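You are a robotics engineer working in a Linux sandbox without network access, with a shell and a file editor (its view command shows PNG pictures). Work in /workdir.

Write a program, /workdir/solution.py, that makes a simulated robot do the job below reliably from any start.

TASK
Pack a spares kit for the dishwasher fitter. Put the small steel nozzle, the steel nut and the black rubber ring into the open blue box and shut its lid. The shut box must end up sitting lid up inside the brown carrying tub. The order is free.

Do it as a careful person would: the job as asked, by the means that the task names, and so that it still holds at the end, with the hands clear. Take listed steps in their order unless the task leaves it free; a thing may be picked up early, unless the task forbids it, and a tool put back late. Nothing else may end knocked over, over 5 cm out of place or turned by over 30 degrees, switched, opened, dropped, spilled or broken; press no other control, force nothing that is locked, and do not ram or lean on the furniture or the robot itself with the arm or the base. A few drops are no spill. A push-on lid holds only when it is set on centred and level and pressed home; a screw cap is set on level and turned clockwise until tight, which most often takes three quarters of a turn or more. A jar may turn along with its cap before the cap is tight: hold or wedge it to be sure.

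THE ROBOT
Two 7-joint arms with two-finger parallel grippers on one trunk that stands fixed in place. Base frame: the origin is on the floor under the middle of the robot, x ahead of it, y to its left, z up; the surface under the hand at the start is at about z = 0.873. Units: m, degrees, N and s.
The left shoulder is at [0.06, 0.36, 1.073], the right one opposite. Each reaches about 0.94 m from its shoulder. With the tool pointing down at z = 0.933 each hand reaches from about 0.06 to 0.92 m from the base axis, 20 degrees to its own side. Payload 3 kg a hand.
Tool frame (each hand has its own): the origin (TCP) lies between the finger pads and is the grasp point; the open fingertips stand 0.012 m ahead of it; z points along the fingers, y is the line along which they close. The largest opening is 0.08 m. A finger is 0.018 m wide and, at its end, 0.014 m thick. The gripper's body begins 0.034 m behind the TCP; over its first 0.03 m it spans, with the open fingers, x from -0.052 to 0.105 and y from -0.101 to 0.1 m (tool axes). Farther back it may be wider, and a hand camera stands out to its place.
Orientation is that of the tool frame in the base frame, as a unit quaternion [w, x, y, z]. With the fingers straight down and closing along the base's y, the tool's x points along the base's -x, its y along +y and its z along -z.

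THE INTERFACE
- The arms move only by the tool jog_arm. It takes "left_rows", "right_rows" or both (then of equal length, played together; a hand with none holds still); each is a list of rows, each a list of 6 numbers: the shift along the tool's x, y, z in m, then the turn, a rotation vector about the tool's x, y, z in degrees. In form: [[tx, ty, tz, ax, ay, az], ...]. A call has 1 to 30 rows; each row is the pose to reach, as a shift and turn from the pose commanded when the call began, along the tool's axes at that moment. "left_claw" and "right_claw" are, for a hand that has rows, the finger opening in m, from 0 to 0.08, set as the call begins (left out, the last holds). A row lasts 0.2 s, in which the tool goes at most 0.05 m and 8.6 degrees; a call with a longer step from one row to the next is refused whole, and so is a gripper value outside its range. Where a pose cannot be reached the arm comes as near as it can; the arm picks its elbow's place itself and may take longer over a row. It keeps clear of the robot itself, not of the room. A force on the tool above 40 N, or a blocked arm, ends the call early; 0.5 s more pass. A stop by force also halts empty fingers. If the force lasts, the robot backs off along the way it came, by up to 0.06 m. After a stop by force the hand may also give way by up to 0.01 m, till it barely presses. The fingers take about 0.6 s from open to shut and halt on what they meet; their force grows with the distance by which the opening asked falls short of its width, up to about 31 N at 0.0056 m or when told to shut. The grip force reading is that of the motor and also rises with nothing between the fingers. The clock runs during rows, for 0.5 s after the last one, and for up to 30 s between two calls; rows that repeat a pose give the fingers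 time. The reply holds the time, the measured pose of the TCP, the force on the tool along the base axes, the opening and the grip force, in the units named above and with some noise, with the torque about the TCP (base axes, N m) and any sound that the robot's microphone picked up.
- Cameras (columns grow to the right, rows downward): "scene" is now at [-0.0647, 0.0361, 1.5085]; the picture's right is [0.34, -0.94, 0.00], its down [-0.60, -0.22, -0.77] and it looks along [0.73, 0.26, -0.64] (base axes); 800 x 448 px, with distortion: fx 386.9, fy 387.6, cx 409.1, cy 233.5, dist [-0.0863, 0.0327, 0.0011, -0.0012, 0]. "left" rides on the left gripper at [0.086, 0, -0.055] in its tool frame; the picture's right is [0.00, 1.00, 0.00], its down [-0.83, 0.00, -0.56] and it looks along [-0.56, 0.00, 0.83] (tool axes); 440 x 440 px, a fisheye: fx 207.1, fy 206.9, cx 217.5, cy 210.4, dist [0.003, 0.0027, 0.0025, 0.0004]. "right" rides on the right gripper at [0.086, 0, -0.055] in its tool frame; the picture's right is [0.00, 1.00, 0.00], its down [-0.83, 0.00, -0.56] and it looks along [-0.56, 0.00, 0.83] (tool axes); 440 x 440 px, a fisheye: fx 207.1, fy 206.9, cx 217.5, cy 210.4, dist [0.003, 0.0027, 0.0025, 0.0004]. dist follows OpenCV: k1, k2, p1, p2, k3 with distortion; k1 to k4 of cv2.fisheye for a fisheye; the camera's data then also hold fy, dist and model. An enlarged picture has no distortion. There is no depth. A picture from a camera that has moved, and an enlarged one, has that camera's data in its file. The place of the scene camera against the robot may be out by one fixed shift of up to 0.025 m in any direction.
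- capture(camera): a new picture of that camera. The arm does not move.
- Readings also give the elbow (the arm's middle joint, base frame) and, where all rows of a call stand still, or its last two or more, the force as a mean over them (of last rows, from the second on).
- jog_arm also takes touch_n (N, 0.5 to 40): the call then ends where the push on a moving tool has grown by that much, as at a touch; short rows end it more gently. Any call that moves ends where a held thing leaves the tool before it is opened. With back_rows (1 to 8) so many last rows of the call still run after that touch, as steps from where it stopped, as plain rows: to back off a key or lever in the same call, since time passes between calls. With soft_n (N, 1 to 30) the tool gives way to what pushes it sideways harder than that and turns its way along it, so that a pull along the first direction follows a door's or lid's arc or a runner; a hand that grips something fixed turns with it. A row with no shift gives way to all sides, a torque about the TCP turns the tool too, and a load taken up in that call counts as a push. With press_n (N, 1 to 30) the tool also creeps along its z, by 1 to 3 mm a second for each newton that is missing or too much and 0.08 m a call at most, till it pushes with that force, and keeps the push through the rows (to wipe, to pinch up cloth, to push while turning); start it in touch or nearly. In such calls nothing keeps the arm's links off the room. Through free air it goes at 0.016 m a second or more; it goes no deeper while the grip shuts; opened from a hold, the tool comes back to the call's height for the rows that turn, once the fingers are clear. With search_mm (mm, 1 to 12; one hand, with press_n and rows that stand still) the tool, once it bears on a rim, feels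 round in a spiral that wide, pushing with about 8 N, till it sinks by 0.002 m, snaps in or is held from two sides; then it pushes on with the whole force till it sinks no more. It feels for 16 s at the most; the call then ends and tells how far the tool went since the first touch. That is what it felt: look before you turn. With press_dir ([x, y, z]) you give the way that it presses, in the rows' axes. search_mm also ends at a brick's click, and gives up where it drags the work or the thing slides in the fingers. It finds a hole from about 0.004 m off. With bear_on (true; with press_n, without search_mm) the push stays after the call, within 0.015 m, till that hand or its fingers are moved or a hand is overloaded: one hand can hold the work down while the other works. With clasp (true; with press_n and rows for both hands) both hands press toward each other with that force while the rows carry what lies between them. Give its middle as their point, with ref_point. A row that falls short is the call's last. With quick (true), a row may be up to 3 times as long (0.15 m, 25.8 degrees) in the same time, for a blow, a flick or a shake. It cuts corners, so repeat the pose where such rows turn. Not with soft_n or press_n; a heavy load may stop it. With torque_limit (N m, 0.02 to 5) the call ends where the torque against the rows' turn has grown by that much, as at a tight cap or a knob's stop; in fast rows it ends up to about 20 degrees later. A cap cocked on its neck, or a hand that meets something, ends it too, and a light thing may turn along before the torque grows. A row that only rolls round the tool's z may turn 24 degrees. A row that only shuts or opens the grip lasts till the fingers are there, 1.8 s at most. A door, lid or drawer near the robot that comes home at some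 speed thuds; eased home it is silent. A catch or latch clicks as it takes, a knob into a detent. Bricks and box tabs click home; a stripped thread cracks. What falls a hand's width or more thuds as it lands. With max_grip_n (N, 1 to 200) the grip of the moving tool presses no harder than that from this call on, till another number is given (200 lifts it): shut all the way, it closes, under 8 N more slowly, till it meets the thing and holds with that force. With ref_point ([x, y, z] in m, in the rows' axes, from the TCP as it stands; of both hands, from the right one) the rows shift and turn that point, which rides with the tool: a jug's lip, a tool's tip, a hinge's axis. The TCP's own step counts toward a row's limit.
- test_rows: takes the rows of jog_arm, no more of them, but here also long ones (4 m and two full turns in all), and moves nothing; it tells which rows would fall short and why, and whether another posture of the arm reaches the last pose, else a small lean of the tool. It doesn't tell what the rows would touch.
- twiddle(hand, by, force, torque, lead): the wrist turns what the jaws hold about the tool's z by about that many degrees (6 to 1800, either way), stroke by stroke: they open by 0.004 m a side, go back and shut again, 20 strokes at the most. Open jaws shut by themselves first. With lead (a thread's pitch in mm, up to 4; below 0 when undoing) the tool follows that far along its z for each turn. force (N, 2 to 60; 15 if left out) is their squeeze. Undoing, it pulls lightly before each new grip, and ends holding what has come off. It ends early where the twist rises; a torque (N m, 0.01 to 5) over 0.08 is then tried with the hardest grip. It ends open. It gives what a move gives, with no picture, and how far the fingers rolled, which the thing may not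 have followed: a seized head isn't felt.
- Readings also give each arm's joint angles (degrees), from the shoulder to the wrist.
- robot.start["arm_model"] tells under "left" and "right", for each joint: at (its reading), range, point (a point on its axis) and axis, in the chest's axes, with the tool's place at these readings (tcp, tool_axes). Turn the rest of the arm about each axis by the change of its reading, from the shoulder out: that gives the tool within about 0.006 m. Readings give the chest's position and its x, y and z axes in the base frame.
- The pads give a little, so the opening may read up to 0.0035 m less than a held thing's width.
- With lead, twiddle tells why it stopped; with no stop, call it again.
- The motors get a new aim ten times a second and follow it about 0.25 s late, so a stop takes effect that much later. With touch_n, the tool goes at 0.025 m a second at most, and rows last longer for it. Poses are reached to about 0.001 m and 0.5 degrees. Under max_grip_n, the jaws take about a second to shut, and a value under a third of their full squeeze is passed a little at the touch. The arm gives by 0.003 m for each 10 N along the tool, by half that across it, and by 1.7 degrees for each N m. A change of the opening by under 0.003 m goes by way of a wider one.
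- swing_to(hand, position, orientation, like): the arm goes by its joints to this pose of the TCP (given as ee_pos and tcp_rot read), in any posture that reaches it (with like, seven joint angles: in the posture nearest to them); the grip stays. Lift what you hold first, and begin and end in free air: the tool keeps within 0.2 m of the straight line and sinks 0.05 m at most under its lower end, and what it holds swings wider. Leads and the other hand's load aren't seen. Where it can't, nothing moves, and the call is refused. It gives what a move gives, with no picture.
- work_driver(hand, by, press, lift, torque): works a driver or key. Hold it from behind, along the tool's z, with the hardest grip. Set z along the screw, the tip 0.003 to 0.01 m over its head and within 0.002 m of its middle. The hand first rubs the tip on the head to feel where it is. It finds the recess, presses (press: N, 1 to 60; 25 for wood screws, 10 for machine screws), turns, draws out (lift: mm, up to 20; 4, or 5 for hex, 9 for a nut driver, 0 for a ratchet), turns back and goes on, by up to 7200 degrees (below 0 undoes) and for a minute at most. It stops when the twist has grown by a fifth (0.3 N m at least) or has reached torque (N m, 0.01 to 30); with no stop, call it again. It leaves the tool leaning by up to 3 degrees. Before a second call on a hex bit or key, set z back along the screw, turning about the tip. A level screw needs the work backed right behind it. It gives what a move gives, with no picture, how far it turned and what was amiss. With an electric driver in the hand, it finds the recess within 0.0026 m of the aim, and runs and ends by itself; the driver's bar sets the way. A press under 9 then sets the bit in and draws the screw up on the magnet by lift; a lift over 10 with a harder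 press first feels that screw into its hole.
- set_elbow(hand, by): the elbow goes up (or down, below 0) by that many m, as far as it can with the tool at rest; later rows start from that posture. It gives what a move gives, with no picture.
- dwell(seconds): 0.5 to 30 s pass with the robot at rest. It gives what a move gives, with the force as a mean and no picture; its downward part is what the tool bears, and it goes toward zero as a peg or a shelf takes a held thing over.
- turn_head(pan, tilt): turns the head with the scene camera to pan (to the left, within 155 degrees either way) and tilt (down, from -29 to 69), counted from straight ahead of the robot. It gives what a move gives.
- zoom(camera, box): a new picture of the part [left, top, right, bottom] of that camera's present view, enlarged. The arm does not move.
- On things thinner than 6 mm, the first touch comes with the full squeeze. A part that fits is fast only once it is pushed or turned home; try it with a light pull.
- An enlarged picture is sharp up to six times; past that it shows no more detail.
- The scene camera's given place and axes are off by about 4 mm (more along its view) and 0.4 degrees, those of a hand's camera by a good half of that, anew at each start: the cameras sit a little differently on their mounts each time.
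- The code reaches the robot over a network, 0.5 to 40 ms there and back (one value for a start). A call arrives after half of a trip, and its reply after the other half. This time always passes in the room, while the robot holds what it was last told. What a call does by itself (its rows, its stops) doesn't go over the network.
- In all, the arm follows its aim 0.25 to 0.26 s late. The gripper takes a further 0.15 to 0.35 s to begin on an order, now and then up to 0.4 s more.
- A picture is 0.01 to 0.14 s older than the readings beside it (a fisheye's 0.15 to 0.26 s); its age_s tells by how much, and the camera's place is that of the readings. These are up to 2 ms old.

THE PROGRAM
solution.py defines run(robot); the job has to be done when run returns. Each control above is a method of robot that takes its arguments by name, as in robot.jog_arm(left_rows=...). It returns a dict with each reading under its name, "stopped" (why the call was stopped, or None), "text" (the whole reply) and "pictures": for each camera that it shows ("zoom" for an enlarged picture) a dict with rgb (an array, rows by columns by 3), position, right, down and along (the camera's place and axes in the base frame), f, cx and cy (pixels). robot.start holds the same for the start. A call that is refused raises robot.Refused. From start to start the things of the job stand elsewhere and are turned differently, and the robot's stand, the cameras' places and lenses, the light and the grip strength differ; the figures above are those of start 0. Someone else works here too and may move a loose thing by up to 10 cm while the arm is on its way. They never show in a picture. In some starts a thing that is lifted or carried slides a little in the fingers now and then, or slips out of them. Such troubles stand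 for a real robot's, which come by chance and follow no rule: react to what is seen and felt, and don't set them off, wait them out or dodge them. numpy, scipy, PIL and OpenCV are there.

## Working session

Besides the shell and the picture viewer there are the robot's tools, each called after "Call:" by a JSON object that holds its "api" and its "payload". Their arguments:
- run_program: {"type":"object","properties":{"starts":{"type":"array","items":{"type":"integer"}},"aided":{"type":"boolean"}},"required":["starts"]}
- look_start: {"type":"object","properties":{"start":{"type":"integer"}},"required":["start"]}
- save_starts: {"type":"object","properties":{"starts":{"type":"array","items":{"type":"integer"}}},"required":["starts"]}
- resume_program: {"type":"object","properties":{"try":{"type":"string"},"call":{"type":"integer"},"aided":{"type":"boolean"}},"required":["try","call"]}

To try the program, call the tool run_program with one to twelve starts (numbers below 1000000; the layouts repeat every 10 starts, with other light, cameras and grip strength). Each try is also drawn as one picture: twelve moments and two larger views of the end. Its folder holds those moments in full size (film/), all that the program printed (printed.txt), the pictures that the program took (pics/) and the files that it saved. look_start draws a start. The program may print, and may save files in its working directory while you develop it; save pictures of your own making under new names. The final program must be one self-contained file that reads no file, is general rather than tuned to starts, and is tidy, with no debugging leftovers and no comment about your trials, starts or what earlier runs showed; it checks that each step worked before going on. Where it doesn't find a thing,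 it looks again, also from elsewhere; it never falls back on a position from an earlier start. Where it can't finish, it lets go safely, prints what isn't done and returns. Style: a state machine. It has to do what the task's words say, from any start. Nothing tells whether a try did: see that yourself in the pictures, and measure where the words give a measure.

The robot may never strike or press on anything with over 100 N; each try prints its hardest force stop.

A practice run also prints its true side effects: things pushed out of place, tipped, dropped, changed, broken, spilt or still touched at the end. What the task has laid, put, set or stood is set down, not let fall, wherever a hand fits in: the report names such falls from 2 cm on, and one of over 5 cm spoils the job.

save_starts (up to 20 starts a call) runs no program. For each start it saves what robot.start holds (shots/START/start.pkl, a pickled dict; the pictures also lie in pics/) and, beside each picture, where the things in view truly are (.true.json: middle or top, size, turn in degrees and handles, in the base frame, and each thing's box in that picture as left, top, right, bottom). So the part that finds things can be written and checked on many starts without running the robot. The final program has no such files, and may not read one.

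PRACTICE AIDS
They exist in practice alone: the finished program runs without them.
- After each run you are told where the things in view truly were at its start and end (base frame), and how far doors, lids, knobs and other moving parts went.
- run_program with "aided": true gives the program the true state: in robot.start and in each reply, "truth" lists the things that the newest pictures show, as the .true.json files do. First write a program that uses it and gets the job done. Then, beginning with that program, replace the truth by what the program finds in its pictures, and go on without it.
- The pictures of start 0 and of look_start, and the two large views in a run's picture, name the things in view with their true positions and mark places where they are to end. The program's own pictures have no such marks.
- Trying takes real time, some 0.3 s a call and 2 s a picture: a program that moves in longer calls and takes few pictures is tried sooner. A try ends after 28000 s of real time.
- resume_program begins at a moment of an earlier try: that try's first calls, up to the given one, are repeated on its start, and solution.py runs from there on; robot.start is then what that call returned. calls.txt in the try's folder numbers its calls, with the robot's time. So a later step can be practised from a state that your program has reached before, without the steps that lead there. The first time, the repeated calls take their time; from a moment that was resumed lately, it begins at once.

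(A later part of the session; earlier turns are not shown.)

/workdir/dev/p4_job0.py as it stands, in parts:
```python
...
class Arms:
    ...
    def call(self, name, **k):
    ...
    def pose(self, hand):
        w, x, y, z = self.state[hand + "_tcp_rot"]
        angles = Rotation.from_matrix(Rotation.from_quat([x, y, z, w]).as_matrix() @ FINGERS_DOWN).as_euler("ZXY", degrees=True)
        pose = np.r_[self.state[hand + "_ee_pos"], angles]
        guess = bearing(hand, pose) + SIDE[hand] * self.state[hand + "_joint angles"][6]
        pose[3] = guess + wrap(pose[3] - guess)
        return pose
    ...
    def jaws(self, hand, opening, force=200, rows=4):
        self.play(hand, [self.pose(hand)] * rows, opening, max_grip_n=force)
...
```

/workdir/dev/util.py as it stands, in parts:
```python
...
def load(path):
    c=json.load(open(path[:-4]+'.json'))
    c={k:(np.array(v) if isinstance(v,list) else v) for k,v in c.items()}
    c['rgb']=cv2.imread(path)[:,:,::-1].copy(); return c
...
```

```bash
cd /workdir; cat dev/p4_job0.py; cat dev/proj0.py; cat runs/010_start1/printed.txt | cut -c1-220 | head -80
```

```text
import pickle
class Interrupted(Exception):
    pass

class Arms:
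    def __init__(self, robot):
        self.robot = robot
        self.state = dict(robot.start)
        self.log = [('start', {}, robot.start)]
        self.T = {}
        self.note(robot.start)
    def note(self, r):
        for t in r.get('truth', []):
            old = self.T.get(t['name'])
            if old and np.linalg.norm(np.array(old['centre']) - t['centre']) > 0.008 and 'lid' not in t['name']:
                print('      moved', t['name'], old['centre'], '->', t['centre'], t.get('yaw'), 'tilt', t.get('tilt'))
            self.T[t['name']] = t
    def call(self, name, **k):
        r = getattr(self.robot, name)(**k)
        self.state.update(r); self.log.append((name, k, r))
        if name == 'jog_arm':
            h = 'left' if 'left_rows' in k else 'right'
            ex = {a: str(b)[:90] for a, b in r.items() if a not in self.robot.start and 'allow' not in a and 'stop' not in a}
            print(len(self.log) - 1, r['t'], h, r[h + '_ee_pos'], 'F', r[h + '_contact_force'], 'w', r[h + '_grip_width'], r[h + '_finger_force'], 'q', [round(x) for x in r[h + '_joint angles']], (r['stopped'] or '')[:140], ex or '')
        self.note(r)
        return r
    def pose(self, hand):
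        w, x, y, z = self.state[hand + "_tcp_rot"]
        angles = Rotation.from_matrix(Rotation.from_quat([x, y, z, w]).as_matrix() @ FINGERS_DOWN).as_euler("ZXY", degrees=True)
        pose = np.r_[self.state[hand + "_ee_pos"], angles]
        guess = bearing(hand, pose) + SIDE[hand] * self.state[hand + "_joint angles"][6]
        pose[3] = guess + wrap(pose[3] - guess)
        return pose
    def play(self, hand, steps, claw=None, **options):
        for first in range(0, len(steps), 30):
            now = self.pose(hand); axes = tool_axes(now); chunk = np.array(steps[first:first + 30])
            rows = np.hstack([(chunk[:, :3] - now[:3]) @ axes, Rotation.from_matrix(axes.T @ tool_axes(chunk)).as_rotvec(degrees=True)])
            if claw is not None: options[hand + "_claw"] = float(claw)
            reply = self.call("jog_arm", **{hand + "_rows": rows.tolist()}, **options)
            if reply["stopped"]: return reply["stopped"]
        return None
    def follow(self, hand, way, claw=None):
        steps = []
        way = [self.pose(hand), *way]
        for a, b in zip(way, way[1:]):
            if np.abs(a - b).max() > 1e-4:
                steps += [*in_steps([a, b], 0.04 if min(a[2], b[2]) >= FREE_Z - 0.005 else 0.025, 7.0), b]
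        s = self.play(hand, steps + [way[-1]], claw)
        if s: raise Interrupted(s)
    def feel(self, hand, goal, step=0.005, touch=4):
        return self.play(hand, in_steps([self.pose(hand), goal], step, 3.0), touch_n=touch)
    def jaws(self, hand, opening, force=200, rows=4):
        self.play(hand, [self.pose(hand)] * rows, opening, max_grip_n=force)
    def zoom(self, hand, P, half):
        c = self.call('capture', camera=hand)['pictures'][hand]
        u, v = np.clip(project(c, P), half, 440 - half)
        self.call('zoom', camera=hand, box=[int(u - half), int(v - half), int(u + half), int(v + half)])

DIM={'rinse nozzle':('steel',0.012,0.024),'wash arm nut':('steel',0.015,0.017),'drain seal':('ring',0.026,0.009),'levelling foot':('other',0.022,0.043)}
def true_scene(a):
    T = a.T
    st = lambda n: np.array([*T[n]['centre'][:2], T[n]['foot_top_z'][0], T[n]['yaw']])
    lips = {0.65:0.395,0.634:0.40,0.666:0.435,0.555:0.345,0.547:0.375,0.585:0.385,0.655:0.385,0.625:0.39,0.69:0.395,0.537:0.34}
    if not hasattr(a,'lip'): a.lip = lips[min(lips, key=lambda k: abs(k - T['clearing tub']['centre'][0]))]
    s = Scene(a.lip, st('clearing tub'), st('lunch box'), T['lunch box lid']['now'])
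    for n, (k, r, h) in DIM.items():
        if n not in T: continue
        p = np.array([*T[n]['centre'][:2], T[n]['foot_top_z'][0]]); l = to_local(s.box, p)
        if rim_distance(BOX_RIM, l) < 0: s.packed.append(Thing(k, l, r, h))
        else:
            p[2] = COUNTER_Z + (TUB_FLOOR if s.in_tub(p) else 0); s.loose.append(Thing(k, p, r, h))
    return s

def run(robot):
    a = Arms(robot)
    try: job(a)
    finally: pickle.dump(a.log, open('log.pkl', 'wb'))

def job(a):
    def go(hand, goal, load, scene, claw=None):
        other = 'left' if hand == 'right' else 'right'
        if np.linalg.norm(a.pose(other)[:3] - REST[other][:3]) > 0.02:
            a.follow(other, route(scene, other, a.pose(other), REST[other], Load(a.state[other + '_grip_width'])))
        way = route(scene, hand, a.pose(hand), goal, load)
        if way is None: raise Interrupted('no route')
        a.follow(hand, way, claw)
    a.follow('left', [np.array([0.42, 0.17, 1.28, 0, 0, 0])]); a.follow('right', [np.array([0.42, -0.3, 1.28, 0, 0, 0])])
    for h in SIDE:
        c = a.call('capture', camera=h)['pictures'][h]
        for P in ([0.5, -0.05, 0.88], [0.5, -0.4, 0.88], [0.75, -0.05, 0.88], [0.75, -0.4, 0.88]):
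            if h == 'left' and P[1] < -0.2: continue
            u, v = np.clip(project(c, P), 75, 365)
            a.call('zoom', camera=h, box=[int(u - 75), int(v - 75), int(u + 75), int(v + 75)])
    for it in range(14):
        try:
            s = true_scene(a)
            if not s.parts and s.in_tub(s.box): break
            m = plan_next_move(s)
            if not m: print('NO PLAN'); return
            h = m.hand; part = m.load.part
            print('==', 'part ' + part.kind if part else 'box', h, m.take.round(3), m.leave.round(3))
            opening = part_opening(part) if part else WALL_OPENING
            go(h, backed_off(m.take, STANDOFF), Load(opening), s, opening)
            a.zoom(h, m.take[:3], 70 if part else 130)
            s2 = true_scene(a)
            if np.abs(s2.box - s.box)[:2].max() > 0.004 or (part and min(np.linalg.norm(p.place - part.place) for p in s2.parts) > 0.003): print('REPLAN'); continue
            a.follow(h, [backed_off(m.take, 0.03)])
            if a.feel(h, backed_off(m.take, 0.003)) : raise Interrupted('touched')
            a.feel(h, m.take, 0.001)
            a.jaws(h, 0, 9 if part and part.kind == 'ring' else 200, 5)
            if a.state[h + '_grip_width'] < 0.0015: raise Interrupted('empty')
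            a.follow(h, [backed_off(m.take, STANDOFF)])
            a.call('capture', camera=h)
            s1 = s.without(part) if part else s
            go(h, backed_off(m.leave, STANDOFF), m.load, s1)
            a.call('capture', camera=h)
            if not part: print('   carried', a.T['lunch box'])
            a.follow(h, [backed_off(m.leave, 0.025)])
            a.feel(h, backed_off(m.leave, -0.004), 0.003, 4)
            a.jaws(h, m.load.opening + (0.006 if part else 0))
            a.follow(h, [backed_off(m.leave, STANDOFF)])
            a.call('capture', camera=h)
        except Interrupted as e:
            print('INTERRUPTED', e)
            a.call('capture', camera=h); a.call('dwell', seconds=1)
            a.follow(h, [backed_off(a.pose(h), 0.03)], 0.05)
            p = a.pose(h); p[2] = max(p[2], FREE_Z); a.follow(h, [p])
            a.call('capture', camera=h); a.call('capture', camera='scene')
            print('   now', [(t['name'], t['centre'], t.get('tilt'), t.get('now')) for t in a.T.values()])
    s = true_scene(a)
    if s.lid > 20:
        h, way = plan_lid_push(s)
        go(h, backed_off(way[0], STANDOFF), Load(0), s, 0)
        a.call('capture', camera=h)
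        a.follow(h, [backed_off(way[0], 0.03)]); a.feel(h, way[0])
        a.play(h, in_steps([a.pose(h), *way[1:]], 0.01, 3), None)
        a.call('capture', camera=h)
    s = true_scene(a)
    h, pose = plan_lid_press(s)
    go(h, backed_off(pose, STANDOFF), Load(0), s, 0)
    a.call('capture', camera=h)
    a.follow(h, [backed_off(pose, 0.01)]); a.feel(h, raised(pose, -0.02), 0.002, 8)
    a.follow(h, [backed_off(pose, STANDOFF)])
    go(h, REST[h], Load(0), s)
    a.call('capture', camera='left')
def project(c,P):
    P=np.asarray(P,float); d=P-c['position']
    x,y,z=d@c['right'],d@c['down'],d@c['along']
    f=c['f']; fy=c.get('fy',f); m=c.get('model')
    if m=='fisheye':
        r=np.hypot(x,y)+1e-12; t=np.arctan2(r,z); k=c['dist']
        td=t*(1+k[0]*t**2+k[1]*t**4+k[2]*t**6+k[3]*t**8); u,v=x/r*td,y/r*td
    else:
        u,v=x/z,y/z
        if m=='radial':
            k1,k2,p1,p2,k3=c['dist']; r2=u*u+v*v; g=1+k1*r2+k2*r2**2+k3*r2**3
            u,v=u*g+2*p1*u*v+p2*(r2+2*u*u),v*g+p1*(r2+2*v*v)+2*p2*u*v
    return np.stack([c['cx']+f*u,c['cy']+fy*v],-1)
1 1.4 left [0.4202, 0.1708, 1.2798] F [0.0, 0.4, -0.4] w 0.0802 0.0 q [19, -26, 6, 114, 3, 92, 25]  {'left_mean force': '[-0.53, 0.52, -0.4]', 'right_mean force': '[-0.15, -0.2, 0.51]'}
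2 3.3 right [0.4202, -0.3004, 1.2791] F [0.3, 0.0, -0.2] w 0.0799 0.1 q [4, -33, 4, 120, 2, 93, 7]  {'left_mean force': '[0.5, 0.06, 0.22]', 'right_mean force': '[-0.44, 0.0, -0.43]'}
== box right [ 0.781 -0.169  0.903 53.     8.5    0.   ] [  0.566  -0.044   0.903 -30.      8.5     0.   ]
11 8.5 left [0.3706, 0.46, 1.2499] F [-0.1, 0.2, -0.3] w 0.0802 0.1 q [10, -44, -18, 129, -12, 93, -4]  {'left_mean force': '[-0.01, 0.97, -0.37]', 'right_mean force': '[0.13, -0.67, -0.08]'}
12 13.3 right [0.7882, -0.1739, 0.963] F [0.1, 0.2, 0.0] w 0.0297 0.0 q [10, 49, 5, 59, 3, 77, -40]  {'left_mean force': '[-0.19, 0.15, -0.14]', 'right_mean force': '[0.17, 0.08, 0.05]'}
15 14.7 right [0.7852, -0.1724, 0.9324] F [-0.6, -0.1, 0.2] w 0.0297 0.0 q [10, 50, 5, 62, 3, 73, -41]  {'left_mean force': '[0.01, 0.42, 0.16]', 'right_mean force': '[0.19, 0.25, -0.23]'}
16 16.4 right [0.7814, -0.1698, 0.9059] F [-0.6, -1.1, -1.0] w 0.0297 0.0 q [10, 50, 5, 65, 3, 70, -41]  
17 17.5 right [0.7815, -0.1697, 0.903] F [-0.2, 0.0, 0.2] w 0.0297 0.0 q [10, 51, 5, 65, 3, 70, -40]  
18 19.6 right [0.7816, -0.1699, 0.9031] F [0.8, 1.0, 0.5] w 0.003 24.0 q [10, 51, 5, 66, 3, 69, -40]  {'left_mean force': '[-0.12, -0.12, 0.07]', 'right_mean force': '[0.15, 0.07, 0.25]'}
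19 21.3 right [0.7884, -0.1757, 0.962] F [-0.4, 0.4, -1.9] w 0.003 23.9 q [10, 49, 5, 59, 3, 77, -41]  {'left_mean force': '[0.21, 0.42, 0.14]', 'right_mean force': '[-0.31, 0.4, -2.05]'}
      moved lunch box [0.744, -0.11, 0.894] -> [0.751, -0.116, 0.954] 53.0 tilt 1
21 24.9 right [0.5603, -0.0511, 0.9621] F [-0.4, 0.2, -1.9] w 0.003 24.3 q [32, 11, -1, 123, 7, 38, 55]  {'left_mean force': '[0.06, -0.2, -0.34]', 'right_mean force': '[-0.53, -0.07, -2.34]'}
      moved lunch box [0.751, -0.116, 0.954] -> [0.615, -0.007, 0.954] -30.0 tilt 0
   carried {'name': 'lunch box', 'centre': [0.615, -0.007, 0.954], 'size': [0.21, 0.138, 0.043], 'yaw': -30.0, 'tilt': 0, 'foot_top_z': [0.932, 0.976]}
23 26.2 right [0.5646, -0.0484, 0.928] F [-0.2, -0.1, -2.5] w 0.003 23.6 q [32, 15, -1, 123, 7, 34, 55]  {'left_mean force': '[0.45, -0.04, -0.05]', 'right_mean force': '[0.01, 0.06, -2.8]'}
      moved lunch box [0.615, -0.007, 0.954] -> [0.619, -0.004, 0.919] -30.0 tilt 0
24 28.9 right [0.5662, -0.0439, 0.9033] F [-0.2, 0.3, -1.8] w 0.003 23.8 q [32, 19, -1, 123, 8, 31, 55] stopped in row 10 (right hand): the force on the tool changed by as much as was asked; the commanded pose now lies o
      moved lunch box [0.619, -0.004, 0.919] -> [0.621, 0.001, 0.895] -30.0 tilt 0
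25 30.6 right [0.5655, -0.0443, 0.9032] F [0.1, 0.2, 0.1] w 0.0299 0.0 q [32, 18, 0, 123, 8, 31, 55]  {'left_mean force': '[-0.05, 0.11, 0.09]', 'right_mean force': '[-0.04, 0.19, -0.27]'}
26 32.1 right [0.5619, -0.0526, 0.9628] F [0.2, 0.0, 0.0] w 0.0299 0.0 q [32, 11, -1, 123, 7, 38, 56]  {'left_mean force': '[0.02, 0.1, -0.15]', 'right_mean force': '[-0.18, -0.15, 0.22]'}
== part ring right [ 0.748 -0.417  0.886 30.     0.     0.   ] [ 6.51e-01 -2.80e-02  8.90e-01  3.50e+01  0.00e+00  0.00e+00]
28 39.2 right [0.748, -0.416, 0.9453] F [-0.3, 0.1, 0.1] w 0.0702 0.2 q [5, 33, -12, 92, 7, 57, -39]  {'left_mean force': '[0.15, -0.14, 0.43]', 'right_mean force': '[0.35, -0.03, -0.16]'}
31 40.6 right [0.7482, -0.417, 0.9173] F [-0.2, 0.5, 0.2] w 0.0702 0.1 q [5, 34, -11, 93, 8, 53, -39]  {'left_mean force': '[0.2, 0.28, 0.08]', 'right_mean force': '[0.06, 0.24, -0.2]'}
32 42.3 right [0.7478, -0.417, 0.8885] F [0.4, 0.1, 0.1] w 0.0702 0.1 q [4, 37, -11, 93, 8, 51, -40]  
33 43.5 right [0.7477, -0.417, 0.8875] F [-0.7, -1.0, 0.1] w 0.0702 0.3 q [4, 37, -11, 93, 8, 51, -40]  
34 50.0 right [0.7475, -0.4167, 0.8869] F [0.2, 0.3, 0.1] w 0.0291 7.5 q [4, 37, -10, 93, 8, 50, -40]  {'left_mean force': '[-0.05, 0.08, 0.1]', 'right_mean force': '[-0.14, 0.01, 0.17]'}
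35 51.5 right [0.7476, -0.4172, 0.9476] F [0.7, 0.8, 0.4] w 0.0291 6.8 q [4, 32, -11, 92, 7, 57, -39]  {'left_mean force': '[-0.04, 0.02, -0.11]', 'right_mean force': '[-0.17, -0.02, 0.5]'}
      moved drain seal [0.747, -0.416, 0.877] -> [0.748, -0.417, 0.937] -90.0 tilt 0
37 57.1 right [0.6536, -0.0274, 0.9491] F [-0.4, 0.3, -0.3] w 0.0291 7.0 q [32, 30, -3, 94, 2, 56, -6]  {'left_mean force': '[0.16, -0.03, -0.33]', 'right_mean force': '[0.0, 0.02, -0.37]'}
      moved drain seal [0.748, -0.417, 0.937] -> [0.653, -0.027, 0.939] -85.0 tilt 0
39 58.4 right [0.6504, -0.0267, 0.9156] F [0.3, -0.4, 0.0] w 0.0291 7.4 q [32, 32, -2, 96, 2, 52, -7]  {'left_mean force': '[0.2, 0.1, -0.3]', 'right_mean force': '[0.31, 0.08, -0.25]'}
      moved drain seal [0.653, -0.027, 0.939] -> [0.65, -0.026, 0.905] -85.0 tilt 1
40 61.1 right [0.6508, -0.0284, 0.8911] F [-0.5, -0.7, -0.7] w 0.0291 7.0 q [31, 34, -2, 97, 2, 49, -7] stopped in row 10 (right hand): the force on the tool changed by as much as was asked; the commanded pose now lies o
      moved drain seal [0.65, -0.026, 0.905] -> [0.65, -0.028, 0.881] -85.0 tilt 1
41 67.2 right [0.6508, -0.0284, 0.8911] F [0.2, 0.2, -0.4] w 0.0297 0.1 q [31, 34, -2, 97, 2, 49, -7]  {'left_mean force': '[0.01, -0.04, 0.08]', 'right_mean force': '[0.01, 0.0, 0.05]'}
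42 68.7 right [0.6501, -0.0264, 0.9498] F [0.0, -0.4, -0.2] w 0.0297 0.1 q [32, 30, -2, 95, 1, 55, -6]  {'left_mean force': '[-0.05, -0.08, -0.12]', 'right_mean force': '[-0.01, -0.18, 0.0]'}
      moved drain seal [0.65, -0.028, 0.881] -> [0.65, -0.026, 0.94] -85.0 tilt 0
== part steel right [ 0.556 -0.351  0.886 15.     0.     0.   ] [ 0.558  0.012  0.89  10.     0.     0.   ]
44 75.3 right [0.5567, -0.3518, 0.9468] F [0.1, -0.3, -1.0] w 0.0297 0.1 q [15, 2, -14, 137, 1, 41, -15]  {'left_mean force': '[-0.16, 0.15, -0.28]', 'right_mean force': '[0.26, 0.73, -0.44]'}
      moved drain seal [0.65, -0.026, 0.94] -> [0.557, -0.351, 0.937] -105.0 tilt 0
47 76.7 right [0.5551, -0.3513, 0.9164] F [0.0, -0.2, -0.3] w 0.0297 0.1 q [15, 5, -14, 138, 2, 37, -16]  {'left_mean force': '[-0.23, -0.29, -0.44]', 'right_mean force': '[-0.38, 0.05, -0.2]'}
      moved drain seal [0.557, -0.351, 0.937] -> [0.555, -0.351, 0.906] -105.0 tilt 0
48 78.5 right [0.5566, -0.3507, 0.8955] F [1.0, -0.5, 1.6] w 0.0297 0.0 q [15, 8, -13, 138, 3, 34, -16] stopped in row 6 (right hand): the force on the tool changed by as much as was asked; the commanded pose now lies on
      moved drain seal [0.555, -0.351, 0.906] -> [0.556, -0.35, 0.885] -105.0 tilt 0
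INTERRUPTED touched
51 81.4 right [0.5559, -0.351, 0.9254] F [-0.1, -0.3, -0.3] w 0.0297 0.0 q [15, 4, -14, 138, 2, 38, -15]  {'left_mean force': '[0.03, -0.04, 0.07]', 'right_mean force': '[-0.12, 0.04, 0.09]'}
      moved drain seal [0.556, -0.35, 0.885] -> [0.556, -0.35, 0.915] -105.0 tilt 0
52 83.7 right [0.5583, -0.3502, 1.0986] F [-0.8, -0.4, 0.1] w 0.0297 0.0 q [14, -10, -12, 126, -2, 64, -12]  {'left_mean force': '[0.01, -0.03, -0.2]', 'right_mean force': '[-0.18, 0.0, 0.06]'}
      moved drain seal [0.556, -0.35, 0.915] -> [0.558, -0.35, 1.088] -105.0 tilt 0
   now [('rinse nozzle', [0.554, -0.099, 0.885], 0, None), ('lunch box', [0.621, 0.001, 0.894], 0, None), ('wash arm nut', [0.556, -0.351, 0.881], 0, None), ('drain seal', [0.558, -0.35, 1.088], 0, None), ('clearing tub'
== part ring right [ 0.558 -0.35   0.886 30.     0.     0.   ] [ 6.51e-01 -2.80e-02  8.90e-01  3.50e+01  0.00e+00  0.00e+00]
55 88.1 right [0.5555, -0.3505, 0.9457] F [-0.8, 0.6, -1.6] w 0.0298 0.2 q [14, 2, -13, 137, 1, 41, -30]  {'left_mean force': '[-0.2, -0.19, 0.05]', 'right_mean force': '[0.13, -0.45, -0.46]'}
      moved drain seal [0.558, -0.35, 1.088] -> [0.555, -0.35, 0.936] -90.0 tilt 0
58 89.5 right [0.5581, -0.3495, 0.9163] F [0.3, -0.3, 0.9] w 0.0298 0.1 q [14, 6, -13, 137, 2, 37, -30]  {'left_mean force': '[0.23, 0.32, 0.45]', 'right_mean force': '[0.06, -0.07, -0.52]'}
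      moved drain seal [0.555, -0.35, 0.936] -> [0.558, -0.349, 0.906] -90.0 tilt 0
59 91.4 right [0.5585, -0.3505, 0.895] F [-0.2, -0.4, 0.4] w 0.0298 0.1 q [14, 8, -13, 138, 3, 34, -32] stopped in row 6 (right hand): the force on the tool changed by as much as was asked; the commanded pose now lies on
      moved drain seal [0.558, -0.349, 0.906] -> [0.558, -0.35, 0.885] -90.0 tilt 0
INTERRUPTED touched
62 94.3 right [0.5592, -0.3498, 0.9243] F [0.2, 0.1, 0.3] w 0.0298 0.1 q [14, 5, -13, 137, 2, 38, -30]  {'left_mean force': '[-0.02, -0.04, 0.09]', 'right_mean force': '[0.15, -0.22, 0.1]'}
      moved drain seal [0.558, -0.35, 0.885] -> [0.559, -0.35, 0.914] -90.0 tilt 0
63 96.6 right [0.5603, -0.3505, 1.0985] F [-0.3, -0.2, -0.1] w 0.0298 0.1 q [14, -9, -12, 125, -2, 64, -28]  {'left_mean force': '[0.22, 0.16, 0.13]', 'right_mean force': '[0.04, -0.08, 0.58]'}
      moved drain seal [0.559, -0.35, 0.914] -> [0.56, -0.35, 1.088] -90.0 tilt 0
   now [('rinse nozzle', [0.554, -0.099, 0.885], 0, None), ('lunch box', [0.621, 0.001, 0.894], 0, None), ('wash arm nut', [0.558, -0.349, 0.881], 0, None), ('drain seal', [0.56, -0.35, 1.088], 0, None), ('clearing tub',
== part ring right [ 0.56  -0.35   0.886 30.     0.     0.   ] [ 6.51e-01 -2.80e-02  8.90e-01  3.50e+01  0.00e+00  0.00e+00]
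66 100.7 right [0.5583, -0.3498, 0.9458] F [1.1, -0.3, 0.2] w 0.03 0.0 q [13, 2, -12, 136, 1, 42, -30]  {'left_mean force': '[0.31, 0.05, 0.04]', 'right_mean force': '[0.28, 0.07, -0.45]'}
      moved drain seal [0.56, -0.35, 1.088] -> [0.558, -0.349, 0.936] -90.0 tilt 0
69 102.1 right [0.5603, -0.3499, 0.9168] F [-0.5, -0.7, -0.6] w 0.03 0.0 q [13, 6, -12, 137, 2, 38, -30]  {'left_mean force': '[0.06, 0.24, -0.16]', 'right_mean force': '[0.04, -0.25, -0.15]'}
      moved drain seal [0.558, -0.349, 0.936] -> [0.56, -0.35, 0.907] -90.0 tilt 0
70 104.0 right [0.5605, -0.3497, 0.8951] F [0.2, -0.2, 1.3] w 0.03 0.0 q [13, 9, -11, 137, 2, 34, -30] stopped in row 6 (right hand): the force on the tool changed by as much as was asked; the commanded pose now lies on 
      moved drain seal [0.56, -0.35, 0.907] -> [0.56, -0.349, 0.885] -90.0 tilt 0
INTERRUPTED touched
73 106.8 right [0.5602, -0.3502, 0.9245] F [0.0, -0.3, -0.5] w 0.03 0.1 q [13, 5, -11, 137, 1, 39, -30]  {'left_mean force': '[-0.06, -0.08, 0.15]', 'right_mean force': '[-0.23, -0.23, -0.06]'}
      moved drain seal [0.56, -0.349, 0.885] -> [0.56, -0.35, 0.914] -90.0 tilt 0
74 109.2 right [0.5588, -0.3503, 1.0991] F [0.7, 0.3, -0.3] w 0.03 0.1 q [12, -10, -10, 125, -2, 65, -27]  {'left_mean force': '[-0.1, 0.33, 0.33]', 'right_mean force': '[0.17, -0.33, 0.24]'}
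      moved drain seal [0.56, -0.35, 0.914] -> [0.558, -0.35, 1.089] -90.0 tilt 0
   now [('rinse nozzle', [0.554, -0.099, 0.885], 0, None), ('lunch box', [0.621, 0.001, 0.894], 0, None), ('wash arm nut', [0.559, -0.349, 0.881], 0, None), ('drain seal', [0.558, -0.35, 1.089], 0, None), ('clearing tub'
== part ring right [ 0.558 -0.35   0.886 30.     0.     0.   ] [ 6.51e-01 -2.80e-02  8.90e-01  3.50e+01  0.00e+00  0.00e+00]
77 113.0 right [0.559, -0.3502, 0.9456] F [-0.9, 0.0, -0.5] w 0.0302 0.0 q [12, 2, -11, 136, 1, 41, -30]  {'left_mean force': '[0.01, -0.05, 0.21]', 'right_mean force': '[0.1, 0.05, -0.51]'}
      moved drain seal [0.558, -0.35, 1.089] -> [0.559, -0.35, 0.935] -90.0 tilt 1
80 114.4 right [0.5586, -0.3499, 0.9163] F [-0.4, -0.6, -0.1] w 0.0302 0.0 q [12, 6, -10, 137, 1, 37, -30]  {'left_mean force': '[0.03, 0.48, -0.1]', 'right_mean force': '[-0.24, 0.15, -0.5]'}
```

```bash
cd /workdir; python3 - <<'E'
import pickle
L=pickle.load(open('runs/010_start1/log.pkl','rb'))
for i in (33,34,35,40,41,42,44,51):
    n,k,r=L[i]
    print(i,n,{a:(b if 'rows' not in a else len(b)) for a,b in k.items()})
    print('   ',r['text'][:1500].replace('\n',' | '))
E
grep -n "ring" -A14 runs/010_start0/printed.txt | cut -c1-150 | head -40; tail -5 runs/010_start1/printed.txt | cut -c1-200
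```

```text
33 jog_arm {'right_rows': 3, 'touch_n': 4}
    t: 43.5 | left_ee_pos: [0.3705, 0.4598, 1.2501] | left_tcp_rot: [0.0, 0.0, 1.0, 0.0] | left_contact_force: [1.1, 0.1, -0.8] | left_torque: [0.0, 0.02, -0.02] | left_grip_width: 0.0802 | left_finger_force: 0.0 | left_joint angles: [9.6, -43.6, -17.4, 129.1, -11.9, 93.0, -3.9] | left_elbow: [-0.0948, 0.4096, 1.357] | right_ee_pos: [0.7477, -0.417, 0.8875] | right_tcp_rot: [-0.002, -0.259, 0.966, 0.0] | right_contact_force: [-0.7, -1.0, 0.1] | right_torque: [-0.02, -0.01, 0.01] | right_grip_width: 0.0702 | right_finger_force: 0.3 | right_joint angles: [4.3, 37.1, -10.6, 93.1, 8.2, 50.6, -39.5] | right_elbow: [0.3161, -0.356, 1.2754] | right joints allow a turn about the tool's z of: [180.0, -200.0] | chest position: [0.0001, 0.0001, 1.0728] | chest axes: [[1.0, 0.0, 0.0], [0.0, 1.0, 0.0], [0.0, 0.0, 1.0]] | head pan, tilt: [15.6, 45.5]
34 jog_arm {'right_rows': 5, 'max_grip_n': 9, 'right_claw': 0.0}
    t: 50.0 | left_ee_pos: [0.3705, 0.4598, 1.2501] | left_tcp_rot: [0.0, 0.0, 1.0, 0.0] | left_contact_force: [0.3, -0.4, 0.5] | left_mean force: [-0.05, 0.08, 0.1] | left_torque: [0.03, 0.01, -0.03] | left_grip_width: 0.0802 | left_finger_force: 0.0 | left_joint angles: [9.6, -43.6, -17.4, 129.1, -11.9, 93.0, -3.9] | left_elbow: [-0.0948, 0.4096, 1.357] | right_ee_pos: [0.7475, -0.4167, 0.8869] | right_tcp_rot: [0.001, -0.26, 0.966, 0.003] | right_contact_force: [0.2, 0.3, 0.1] | right_mean force: [-0.14, 0.01, 0.17] | right_torque: [-0.02, 0.01, -0.01] | right_grip_width: 0.0291 | right_finger_force: 7.5 | right_joint angles: [4.0, 37.1, -10.3, 93.3, 8.5, 50.4, -39.8] | right_elbow: [0.3154, -0.3571, 1.276] | right joints allow a turn about the tool's z of: [180.0, -200.0] | chest position: [0.0001, 0.0001, 1.0728] |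 chest axes: [[1.0, 0.0, 0.0], [0.0, 1.0, 0.0], [0.0, 0.0, 1.0]] | head pan, tilt: [15.6, 45.5]
35 jog_arm {'right_rows': 5}
    t: 51.5 | left_ee_pos: [0.3705, 0.4597, 1.2501] | left_tcp_rot: [0.0, 0.0, 1.0, 0.0] | left_contact_force: [0.4, 0.1, 0.4] | left_mean force: [-0.04, 0.02, -0.11] | left_torque: [-0.02, -0.01, 0.01] | left_grip_width: 0.0802 | left_finger_force: 0.1 | left_joint angles: [9.6, -43.6, -17.4, 129.1, -11.9, 93.0, -3.9] | left_elbow: [-0.0948, 0.4096, 1.357] | right_ee_pos: [0.7476, -0.4172, 0.9476] | right_tcp_rot: [0.0, -0.26, 0.966, -0.001] | right_contact_force: [0.7, 0.8, 0.4] | right_mean force: [-0.17, -0.02, 0.5] | right_torque: [0.01, 0.0, -0.02] | right_grip_width: 0.0291 | right_finger_force: 6.8 | right_joint angles: [4.4, 32.2, -11.0, 91.8, 6.9, 56.6, -38.8] | right_elbow: [0.2992, -0.3583, 1.2985] | right joints allow a turn about the tool's z of: [180.0, -190.0] | chest position: [0.0001, 0.0001, 1.0728] | chest axes: [[1.0, 0.0, 0.0], [0.0, 1.0, 0.0], [0.0, 0.0, 1.0]] | head pan, tilt: [15.6, 45.5]
40 jog_arm {'right_rows': 10, 'touch_n': 4}
    t: 61.1 | left_ee_pos: [0.3706, 0.4598, 1.2501] | left_tcp_rot: [0.0, 0.0, 1.0, 0.0] | left_contact_force: [1.3, 0.0, -0.3] | left_torque: [-0.04, 0.02, 0.0] | left_grip_width: 0.0802 | left_finger_force: 0.0 | left_joint angles: [9.6, -43.6, -17.4, 129.1, -11.9, 93.0, -3.9] | left_elbow: [-0.0948, 0.4096, 1.357] | right_ee_pos: [0.6508, -0.0284, 0.8911] | right_tcp_rot: [-0.001, -0.3, 0.954, 0.002] | right_contact_force: [-0.5, -0.7, -0.7] | right_torque: [0.0, 0.0, 0.04] | right_grip_width: 0.0291 | right_finger_force: 7.0 | right_joint angles: [31.2, 34.2, -2.3, 96.9, 2.1, 49.0, -6.8] | right_elbow: [0.269, -0.2341, 1.2882] | right joints allow a turn about the tool's z of: [150.0, -230.0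] | chest position: [0.0001, 0.0001, 1.0728] | chest axes: [[1.0, 0.0, 0.0], [0.0, 1.0, 0.0], [0.0, 0.0, 1.0]] | head pan, tilt: [15.6, 45.5] | stopped in row 10 (right hand): the force on the tool changed by as much as was asked; the commanded pose now lies on the row's line, as far along as the tool got
41 jog_arm {'right_rows': 4, 'max_grip_n': 200, 'right_claw': 0.057999999999999996}
    t: 67.2 | left_ee_pos: [0.3705, 0.4598, 1.2501] | left_tcp_rot: [0.0, 0.0, 1.0, 0.0] | left_contact_force: [-0.3, -0.2, 0.4] | left_mean force: [0.01, -0.04, 0.08] | left_torque: [0.0, 0.01, 0.0] | left_grip_width: 0.0802 | left_finger_force: 0.1 | left_joint angles: [9.6, -43.6, -17.4, 129.1, -11.9, 93.0, -3.9] | left_elbow: [-0.0948, 0.4096, 1.357] | right_ee_pos: [0.6508, -0.0284, 0.8911] | right_tcp_rot: [-0.001, -0.3, 0.954, 0.002] | right_contact_force: [0.2, 0.2, -0.4] | right_mean force: [0.01, 0.0, 0.05] | right_torque: [-0.01, 0.01, -0.01] | right_grip_width: 0.0297 | right_finger_force: 0.1 | right_joint angles: [31.2, 34.2, -2.3, 96.9, 2.1, 49.0, -6.8] | right_elbow: [0.269, -0.2341, 1.2882] | right joints allow a turn about the tool's z of: [150.0, -230.0] | chest position: [0.0001, 0.0001, 1.0728] | chest axes: [[1.0, 0.0, 0.0], [0.0, 1.0, 0.0], [0.0, 0.0, 1.0]] | head pan, tilt: [15.6, 45.5]
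42 jog_arm {'right_rows': 5}
    t: 68.7 | left_ee_pos: [0.3705, 0.4597, 1.2502] | left_tcp_rot: [0.0, 0.0, 1.0, 0.0] | left_contact_force: [0.6, -0.4, 0.4] | left_mean force: [-0.05, -0.08, -0.12] | left_torque: [-0.03, 0.0, 0.03] | left_grip_width: 0.0802 | left_finger_force: 0.0 | left_joint angles: [9.6, -43.6, -17.4, 129.1, -11.9, 93.0, -3.9] | left_elbow: [-0.0948, 0.4096, 1.357] | right_ee_pos: [0.6501, -0.0264, 0.9498] | right_tcp_rot: [0.0, -0.299, 0.954, -0.002] | right_contact_force: [0.0, -0.4, -0.2] | right_mean force: [-0.01, -0.18, 0.0] | right_torque: [-0.01, 0.01, -0.01] | right_grip_width: 0.0297 | right_finger_force: 0.1 | right_joint angles: [31.6, 29.5, -2.4, 95.2, 1.2, 55.3, -6.0] | right_elbow: [0.2549, -0.2431, 1.3074] | right joints allow a turn about the tool's z of: [150.0, -230.0] | chest position: [0.0001, 0.0001, 1.0728] | chest axes: [[1.0, 0.0, 0.0], [0.0, 1.0, 0.0], [0.0, 0.0, 1.0]] | head pan, tilt: [15.6, 45.5]
44 jog_arm {'right_rows': 28, 'right_claw': 0.048}
    t: 75.3 | left_ee_pos: [0.3706, 0.4598, 1.2501] | left_tcp_rot: [0.0, 0.0, 1.0, 0.0] | left_contact_force: [-0.3, 0.1, 0.5] | left_mean force: [-0.16, 0.15, -0.28] | left_torque: [-0.02, 0.0, 0.01] | left_grip_width: 0.0802 | left_finger_force: 0.2 | left_joint angles: [9.5, -43.6, -17.4, 129.1, -11.9, 93.0, -3.9] | left_elbow: [-0.0948, 0.4096, 1.357] | right_ee_pos: [0.5567, -0.3518, 0.9468] | right_tcp_rot: [0.001, -0.132, 0.991, 0.0] | right_contact_force: [0.1, -0.3, -1.0] | right_mean force: [0.26, 0.73, -0.44] | right_torque: [0.01, -0.01, 0.0] | right_grip_width: 0.0297 | right_finger_force: 0.1 | right_joint angles: [14.9, 1.8, -14.0, 136.7, 0.6, 41.4, -14.7] | right_elbow: [0.1508, -0.3551, 1.384] | right joints allow a turn about the tool's z of: [130.0, -190.0] |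 chest position: [0.0002, 0.0001, 1.0728] | chest axes: [[1.0, 0.0, -0.0001], [0.0, 1.0, 0.0], [0.0001, 0.0, 1.0]] | head pan, tilt: [15.6, 45.5]
51 jog_arm {'right_rows': 4, 'right_claw': 0.05}
    t: 81.4 | left_ee_pos: [0.3705, 0.4598, 1.2502] | left_tcp_rot: [0.0, 0.0, 1.0, 0.0] | left_contact_force: [0.2, 0.6, -0.2] | left_mean force: [0.03, -0.04, 0.07] | left_torque: [-0.01, -0.03, -0.02] | left_grip_width: 0.0802 | left_finger_force: 0.2 | left_joint angles: [9.5, -43.6, -17.4, 129.1, -11.9, 93.0, -3.9] | left_elbow: [-0.0948, 0.4096, 1.357] | right_ee_pos: [0.5559, -0.351, 0.9254] | right_tcp_rot: [0.001, -0.128, 0.992, 0.0] | right_contact_force: [-0.1, -0.3, -0.3] | right_mean force: [-0.12, 0.04, 0.09] | right_torque: [-0.02, -0.01, -0.01] | right_grip_width: 0.0297 | right_finger_force: 0.0 | right_joint angles: [14.6, 4.2, -13.5, 137.6, 1.5, 38.3, -14.8] | right_elbow: [0.1634, -0.3529, 1.3804] | right joints allow a turn about the tool's z of: [130.0, -190.0] | chest position: [0.0001, 0.0001, 1.0728] | chest axes: [[1.0, 0.0, 0.0], [0.0, 1.0, 0.0], [0.0, 0.0, 1.0]] | head pan, tilt: [15.6, 45.5]
22:== part ring left [  0.445  -0.27    0.886 -30.      0.      0.   ] [  0.62    0.358   0.896 -61.      0.      0.   ]
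23-29 44.6 left [0.4428, -0.268, 1.0764] F [-0.2, -0.3, 0.9] w 0.0703 0.0 q [46, 38, 20, 65, -13, 79, 34]  
24-30 46.8 left [0.4443, -0.2711, 0.9454] F [0.1, -1.2, -0.1] w 0.0703 0.1 q [46, 43, 18, 75, -14, 64, 36]  {'left_mean force': '[-0.03, -0.28, -0.37]
25-33 48.2 left [0.4439, -0.2704, 0.9168] F [-0.1, 0.1, 0.5] w 0.0703 0.1 q [46, 45, 18, 77, -14, 61, 36]  {'left_mean force': '[-0.18, -0.3, -0.49]',
26-34 49.9 left [0.4458, -0.2696, 0.8887] F [0.7, 0.2, 0.4] w 0.0703 0.1 q [46, 47, 18, 77, -15, 58, 36]  
27-35 51.0 left [0.445, -0.2698, 0.8869] F [-0.2, 0.1, 0.6] w 0.0703 0.0 q [46, 47, 18, 77, -15, 58, 36]  
28-36 55.6 left [0.4449, -0.2697, 0.8872] F [0.9, 0.6, 0.4] w 0.0301 6.1 q [46, 47, 18, 77, -15, 58, 36]  {'left_mean force': '[0.06, 0.09, -0.03]', '
29-37 57.1 left [0.4462, -0.27, 0.9459] F [-0.5, 0.7, -0.8] w 0.0301 6.7 q [46, 43, 18, 75, -14, 64, 35]  {'left_mean force': '[0.11, 0.01, -0.01]', '
30-      moved drain seal [0.445, -0.27, 0.876] -> [0.446, -0.27, 0.935] 77.0 tilt 0
31-39 63.9 left [0.6189, 0.3564, 1.0509] F [-0.5, 0.1, 0.1] w 0.0301 6.7 q [4, 3, -3, 118, 0, 59, -60]  
32-      moved drain seal [0.446, -0.27, 0.935] -> [0.619, 0.356, 1.04] 47.0 tilt 0
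33-40 65.6 left [0.6206, 0.3583, 0.9561] F [0.2, -0.4, 0.6] w 0.0301 6.3 q [3, 10, -3, 124, 1, 46, -62]  {'left_mean force': '[0.39, 0.25, -0.42]', 'r
34-      moved drain seal [0.619, 0.356, 1.04] -> [0.621, 0.358, 0.945] 46.0 tilt 0
35-42 67.0 left [0.6187, 0.358, 0.9202] F [0.5, -0.6, -0.8] w 0.0301 6.6 q [3, 14, -3, 125, 1, 42, -62]  {'left_mean force': '[-0.11, 0.12, -0.31]', '
36-      moved drain seal [0.621, 0.358, 0.945] -> [0.619, 0.358, 0.91] 46.0 tilt 0
      moved drain seal [0.598, -0.038, 0.962] -> [0.599, -0.038, 0.951] -60.0 tilt 0
188 261.3 right [0.599, -0.0384, 1.0211] F [0.2, 0.5, 0.3] w 0.0311 24.2 q [17, 17, 15, 104, -4, 60, -26]  {'left_mean force': '[0.1, -0.1, 0.05]', 'right_mean force': '[-0.21, -0.19, 0.57]'}
      moved drain seal [0.599, -0.038, 0.951] -> [0.599, -0.038, 1.011] -60.0 tilt 1
189 266.2 right [0.3679, -0.46, 1.2511] F [0.0, -0.2, -1.1] w 0.0311 23.6 q [-7, -42, -7, 130, -5, 92, -12]  {'left_mean force': '[-0.21, -0.2, -0.12]', 'right_mean force': '[-0.56, -0.54, 0.05]'}
      moved drain seal [0.599, -0.038, 1.011] -> [0.368, -0.46, 1.241] -120.0 tilt 0
```

```bash
cd /workdir; python3 - <<'E'
import pickle, numpy as np, cv2
L=pickle.load(open('runs/010_start1/log.pkl','rb'))
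ims=[]
for i in (30,36,38,43,46,53):
    n,k,r=L[i]
    for nm,c in r['pictures'].items():
        print(i,n,nm)
        ims.append(c['rgb'][:440,:440])
cv2.imwrite('pics/stuck.png', cv2.cvtColor(np.vstack([np.hstack(ims[:3]),np.hstack(ims[3:6])]),cv2.COLOR_RGB2BGR))
for i in (0,29,36,38,43,46):
    print([t for t in L[i][2]['truth'] if 'seal' in t['name']])
E
```

```text
30 zoom zoom
36 capture right
38 capture right
43 capture right
46 zoom zoom
53 capture right
[{'name': 'drain seal', 'centre': [0.748, -0.417, 0.876], 'size': [0.052, 0.045, 0.01], 'yaw': -98.0, 'tilt': 0, 'foot_top_z': [0.872, 0.881]}]
[{'name': 'drain seal', 'centre': [0.748, -0.417, 0.876], 'size': [0.052, 0.045, 0.01], 'yaw': -98.0, 'tilt': 0, 'foot_top_z': [0.872, 0.881]}]
[{'name': 'drain seal', 'centre': [0.748, -0.417, 0.937], 'size': [0.052, 0.045, 0.01], 'yaw': -90.0, 'tilt': 0, 'foot_top_z': [0.932, 0.942]}]
[{'name': 'drain seal', 'centre': [0.653, -0.027, 0.939], 'size': [0.052, 0.045, 0.01], 'yaw': -85.0, 'tilt': 0, 'foot_top_z': [0.934, 0.944]}]
[{'name': 'drain seal', 'centre': [0.65, -0.026, 0.94], 'size': [0.052, 0.045, 0.01], 'yaw': -85.0, 'tilt': 0, 'foot_top_z': [0.935, 0.945]}]
[{'name': 'drain seal', 'centre': [0.557, -0.351, 0.937], 'size': [0.052, 0.045, 0.01], 'yaw': -105.0, 'tilt': 0, 'foot_top_z': [0.932, 0.941]}]
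```

View /workdir/pics/stuck.png

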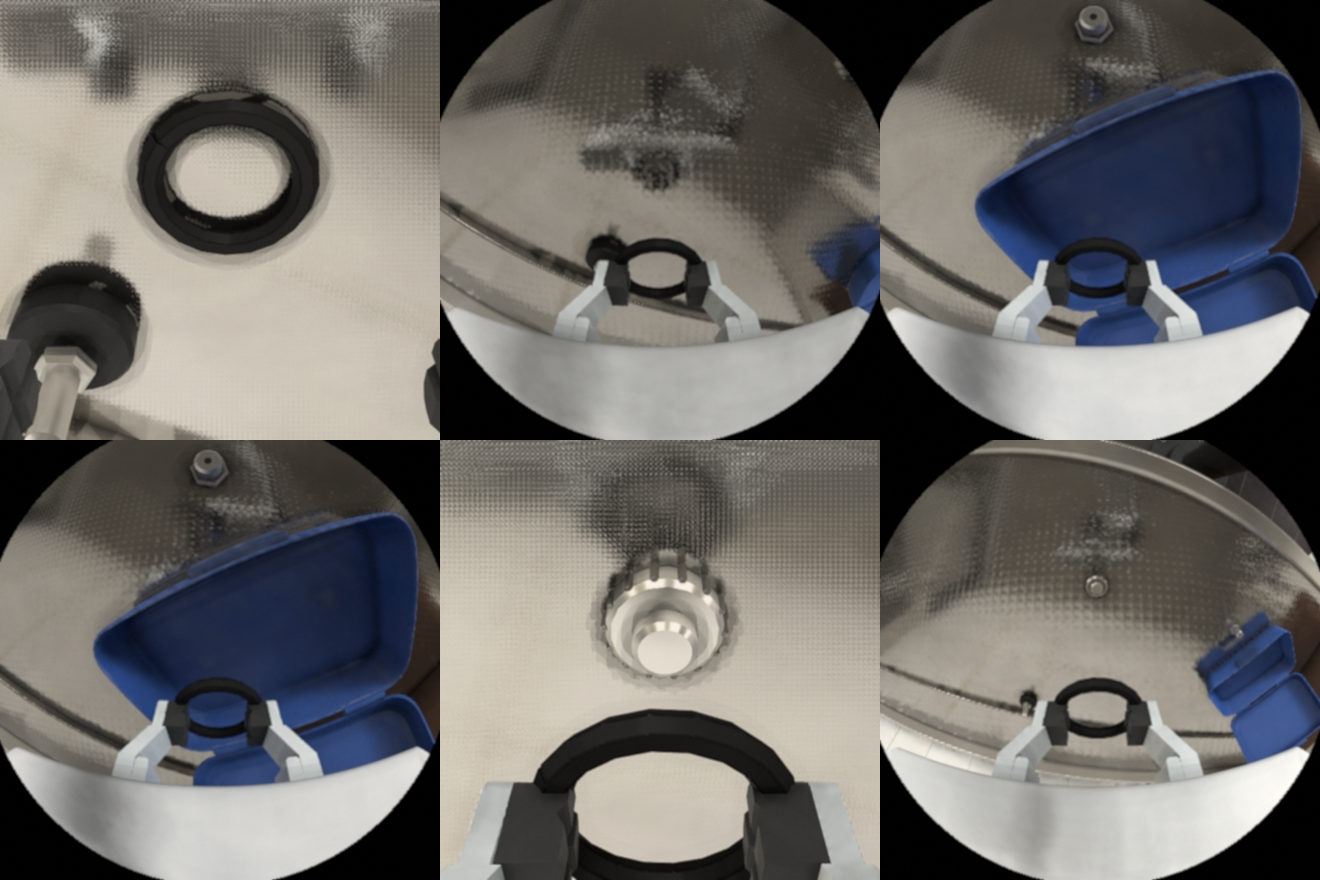

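```bash
cd /workdir; sed -n 28,40p runs/010_start1/calls.txt | cut -c1-200; cat > dev/e5.py <<'E'
def run(robot):
    a = Arms(robot)
    h='right'
    p0=a.pose(h)
    try:
        for w in (0.056,0.052,0.049,0.046,0.043,0.040,0.037,0.034,0.031,0.028):
            a.jaws(h,w,200,3)
            if w in (0.049,0.043,0.040,0.034,0.028): a.call('zoom',camera=h,box=[140,190,300,350])
        a.jaws(h,0.06,200,3)
        a.call('zoom',camera=h,box=[140,190,300,350])
    finally: pickle.dump(a.log, open('log.pkl', 'wb'))
E
python3 - <<'E'
s=open('/workdir/dev/p4_job0.py').read()
open('/workdir/dev/arms0.py','w').write(s[:s.index('def run(robot)')])
E
cat dev/p1_model.py dev/p2_plan.py dev/proj0.py dev/arms0.py dev/e5.py > solution.py
```

```text
28 39.2 s jog_arm
29 39.3 s capture
30 39.3 s zoom
31 40.6 s jog_arm
32 42.3 s jog_arm
33 43.5 s jog_arm
34 50.0 s jog_arm
35 51.5 s jog_arm
36 51.5 s capture
37 57.1 s jog_arm
38 57.1 s capture
39 58.4 s jog_arm
40 61.1 s jog_arm
```

Call:
{"api": "resume_program", "payload": {"try": "010_start1", "call": 33, "aided": true}}

```text
start 1: the program ran to its end; ended at 61 s after 17 calls; force stops 0; side effects: none; picture: runs/011_start1/film.png
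truly, at the start (base frame, m): rinse nozzle middle [0.554, -0.099, 0.885], turned -155.0 degrees; lunch box middle [0.744, -0.11, 0.894], turned 53.0 degrees; wash arm nut middle [0.556, -0.351, 0.881], turned -78.0 degrees; drain seal middle [0.748, -0.417, 0.876], turned -98.0 degrees; clearing tub middle [0.634, 0.369, 0.938], turned 179.0 degrees; lunch box lid middle [0.655, -0.043, 0.983], turned to 105.0 degrees (shut 0.0, open 105.0)
truly, at the end (base frame, m): rinse nozzle middle [0.554, -0.099, 0.885], turned -155.0 degrees; lunch box middle [0.62, 0.001, 0.894], turned -30.0 degrees; wash arm nut middle [0.556, -0.351, 0.881], turned -78.0 degrees; drain seal middle [0.75, -0.415, 0.876], turned -88.0 degrees; clearing tub middle [0.634, 0.369, 0.938], turned 179.0 degrees; lunch box lid middle [0.676, 0.098, 0.983], turned to 105.0 degrees (shut 0.0, open 105.0); levelling foot middle [0.82, -0.43, 0.894], turned -90.0 degrees
truly, parts that move: lunch box lid turns from 0 (shut) to 105 (open) degrees: 105 at the start, 105 to 105 on the way, 105 at the end
1 44.5 right [0.7475, -0.4169, 0.8872] F [-0.3, -0.5, 0.5] w 0.0558 0.1 q [4, 37, -11, 94, 8, 50, -40]  {'left_mean force': '[-0.05, -0.24, -0.04]', 'right_mean force': '[-0.01, -0.27, 0.17]'}
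2 45.6 right [0.7475, -0.4169, 0.8872] F [-0.1, 0.2, -0.3] w 0.052 0.0 q [4, 37, -11, 94, 8, 50, -40]  {'left_mean force': '[-0.06, 0.09, -0.17]', 'right_mean force': '[0.06, 0.25, -0.24]'}
3 47.2 right [0.7475, -0.4169, 0.8872] F [0.0, -1.1, -0.3] w 0.0489 0.0 q [4, 37, -11, 94, 8, 50, -40]  {'left_mean force': '[-0.21, -0.03, 0.09]', 'right_mean force': '[-0.03, -0.01, -0.11]'}
5 48.9 right [0.7475, -0.4169, 0.8872] F [-0.4, 0.0, -1.0] w 0.0459 0.1 q [4, 37, -11, 94, 8, 50, -40]  {'left_mean force': '[0.01, -0.05, 0.01]', 'right_mean force': '[-0.02, 0.13, 0.04]'}
6 50.0 right [0.7475, -0.4169, 0.8872] F [0.0, 0.7, 0.0] w 0.0431 0.6 q [4, 37, -11, 94, 8, 50, -40]  {'left_mean force': '[0.02, 0.32, 0.13]', 'right_mean force': '[-0.03, 0.33, 0.18]'}
8 52.1 right [0.7477, -0.4169, 0.8877] F [-0.1, -0.1, 0.2] w 0.0398 0.6 q [4, 37, -11, 94, 8, 50, -40]  {'left_mean force': '[-0.05, -0.01, -0.01]', 'right_mean force': '[-0.03, -0.02, 0.01]'}
10 54.4 right [0.7477, -0.4169, 0.8878] F [0.3, 0.0, -0.3] w 0.0367 2.7 q [4, 37, -11, 94, 8, 50, -40]  {'left_mean force': '[-0.04, 0.07, 0.14]', 'right_mean force': '[-0.22, 0.0, -0.16]'}
11 56.0 right [0.7476, -0.4169, 0.8873] F [-0.3, -0.1, -0.2] w 0.0344 1.4 q [4, 37, -11, 94, 8, 50, -40]  {'left_mean force': '[-0.03, -0.13, -0.02]', 'right_mean force': '[0.04, 0.0, 0.59]'}
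13 57.7 right [0.7476, -0.4169, 0.8879] F [0.2, -0.7, -0.4] w 0.0307 2.6 q [4, 37, -11, 94, 8, 50, -40]  {'left_mean force': '[0.01, -0.03, -0.11]', 'right_mean force': '[-0.01, 0.12, 0.24]'}
14 59.0 right [0.7475, -0.4169, 0.8877] F [-0.7, 1.2, 0.5] w 0.0292 3.7 q [4, 37, -11, 94, 8, 50, -40] stopped in row 3 (right hand): the held thing left the tool; the commanded pose is now the measured one {'left_mean force': '[-0.13, -0.33, -0.04]', 'right_mean force': '[-0.29, -0.39, 1.92]'}
16 60.6 right [0.7475, -0.4169, 0.8877] F [-0.9, 0.3, -0.1] w 0.0601 0.1 q [4, 37, -11, 94, 8, 50, -40]  {'left_mean force': '[0.04, 0.19, -0.01]', 'right_mean force': '[0.0, -0.01, 0.08]'}
```

```bash
cd /workdir; cat > dev/logpics.py <<'E'
import pickle, sys, numpy as np, cv2
L=pickle.load(open(f'runs/{sys.argv[1]}/log.pkl','rb')); cols=int(sys.argv[2]); W=int(sys.argv[3])
idx=[int(x) for x in sys.argv[4:]] or range(1,len(L))
ims=[]
for i in idx:
    for nm,c in L[i][2].get('pictures',{}).items():
        im=cv2.resize(c['rgb'],(W,W),interpolation=cv2.INTER_AREA).copy(); cv2.putText(im,str(i),(4,16),0,0.55,(255,0,0),2); ims.append(im)
while len(ims)%cols: ims.append(0*ims[0])
cv2.imwrite('pics/log.png', cv2.cvtColor(np.vstack([np.hstack(ims[i:i+cols]) for i in range(0,len(ims),cols)]),cv2.COLOR_RGB2BGR))
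E
python3 dev/logpics.py 011_start1 3 440
```

```text
(no output)
```

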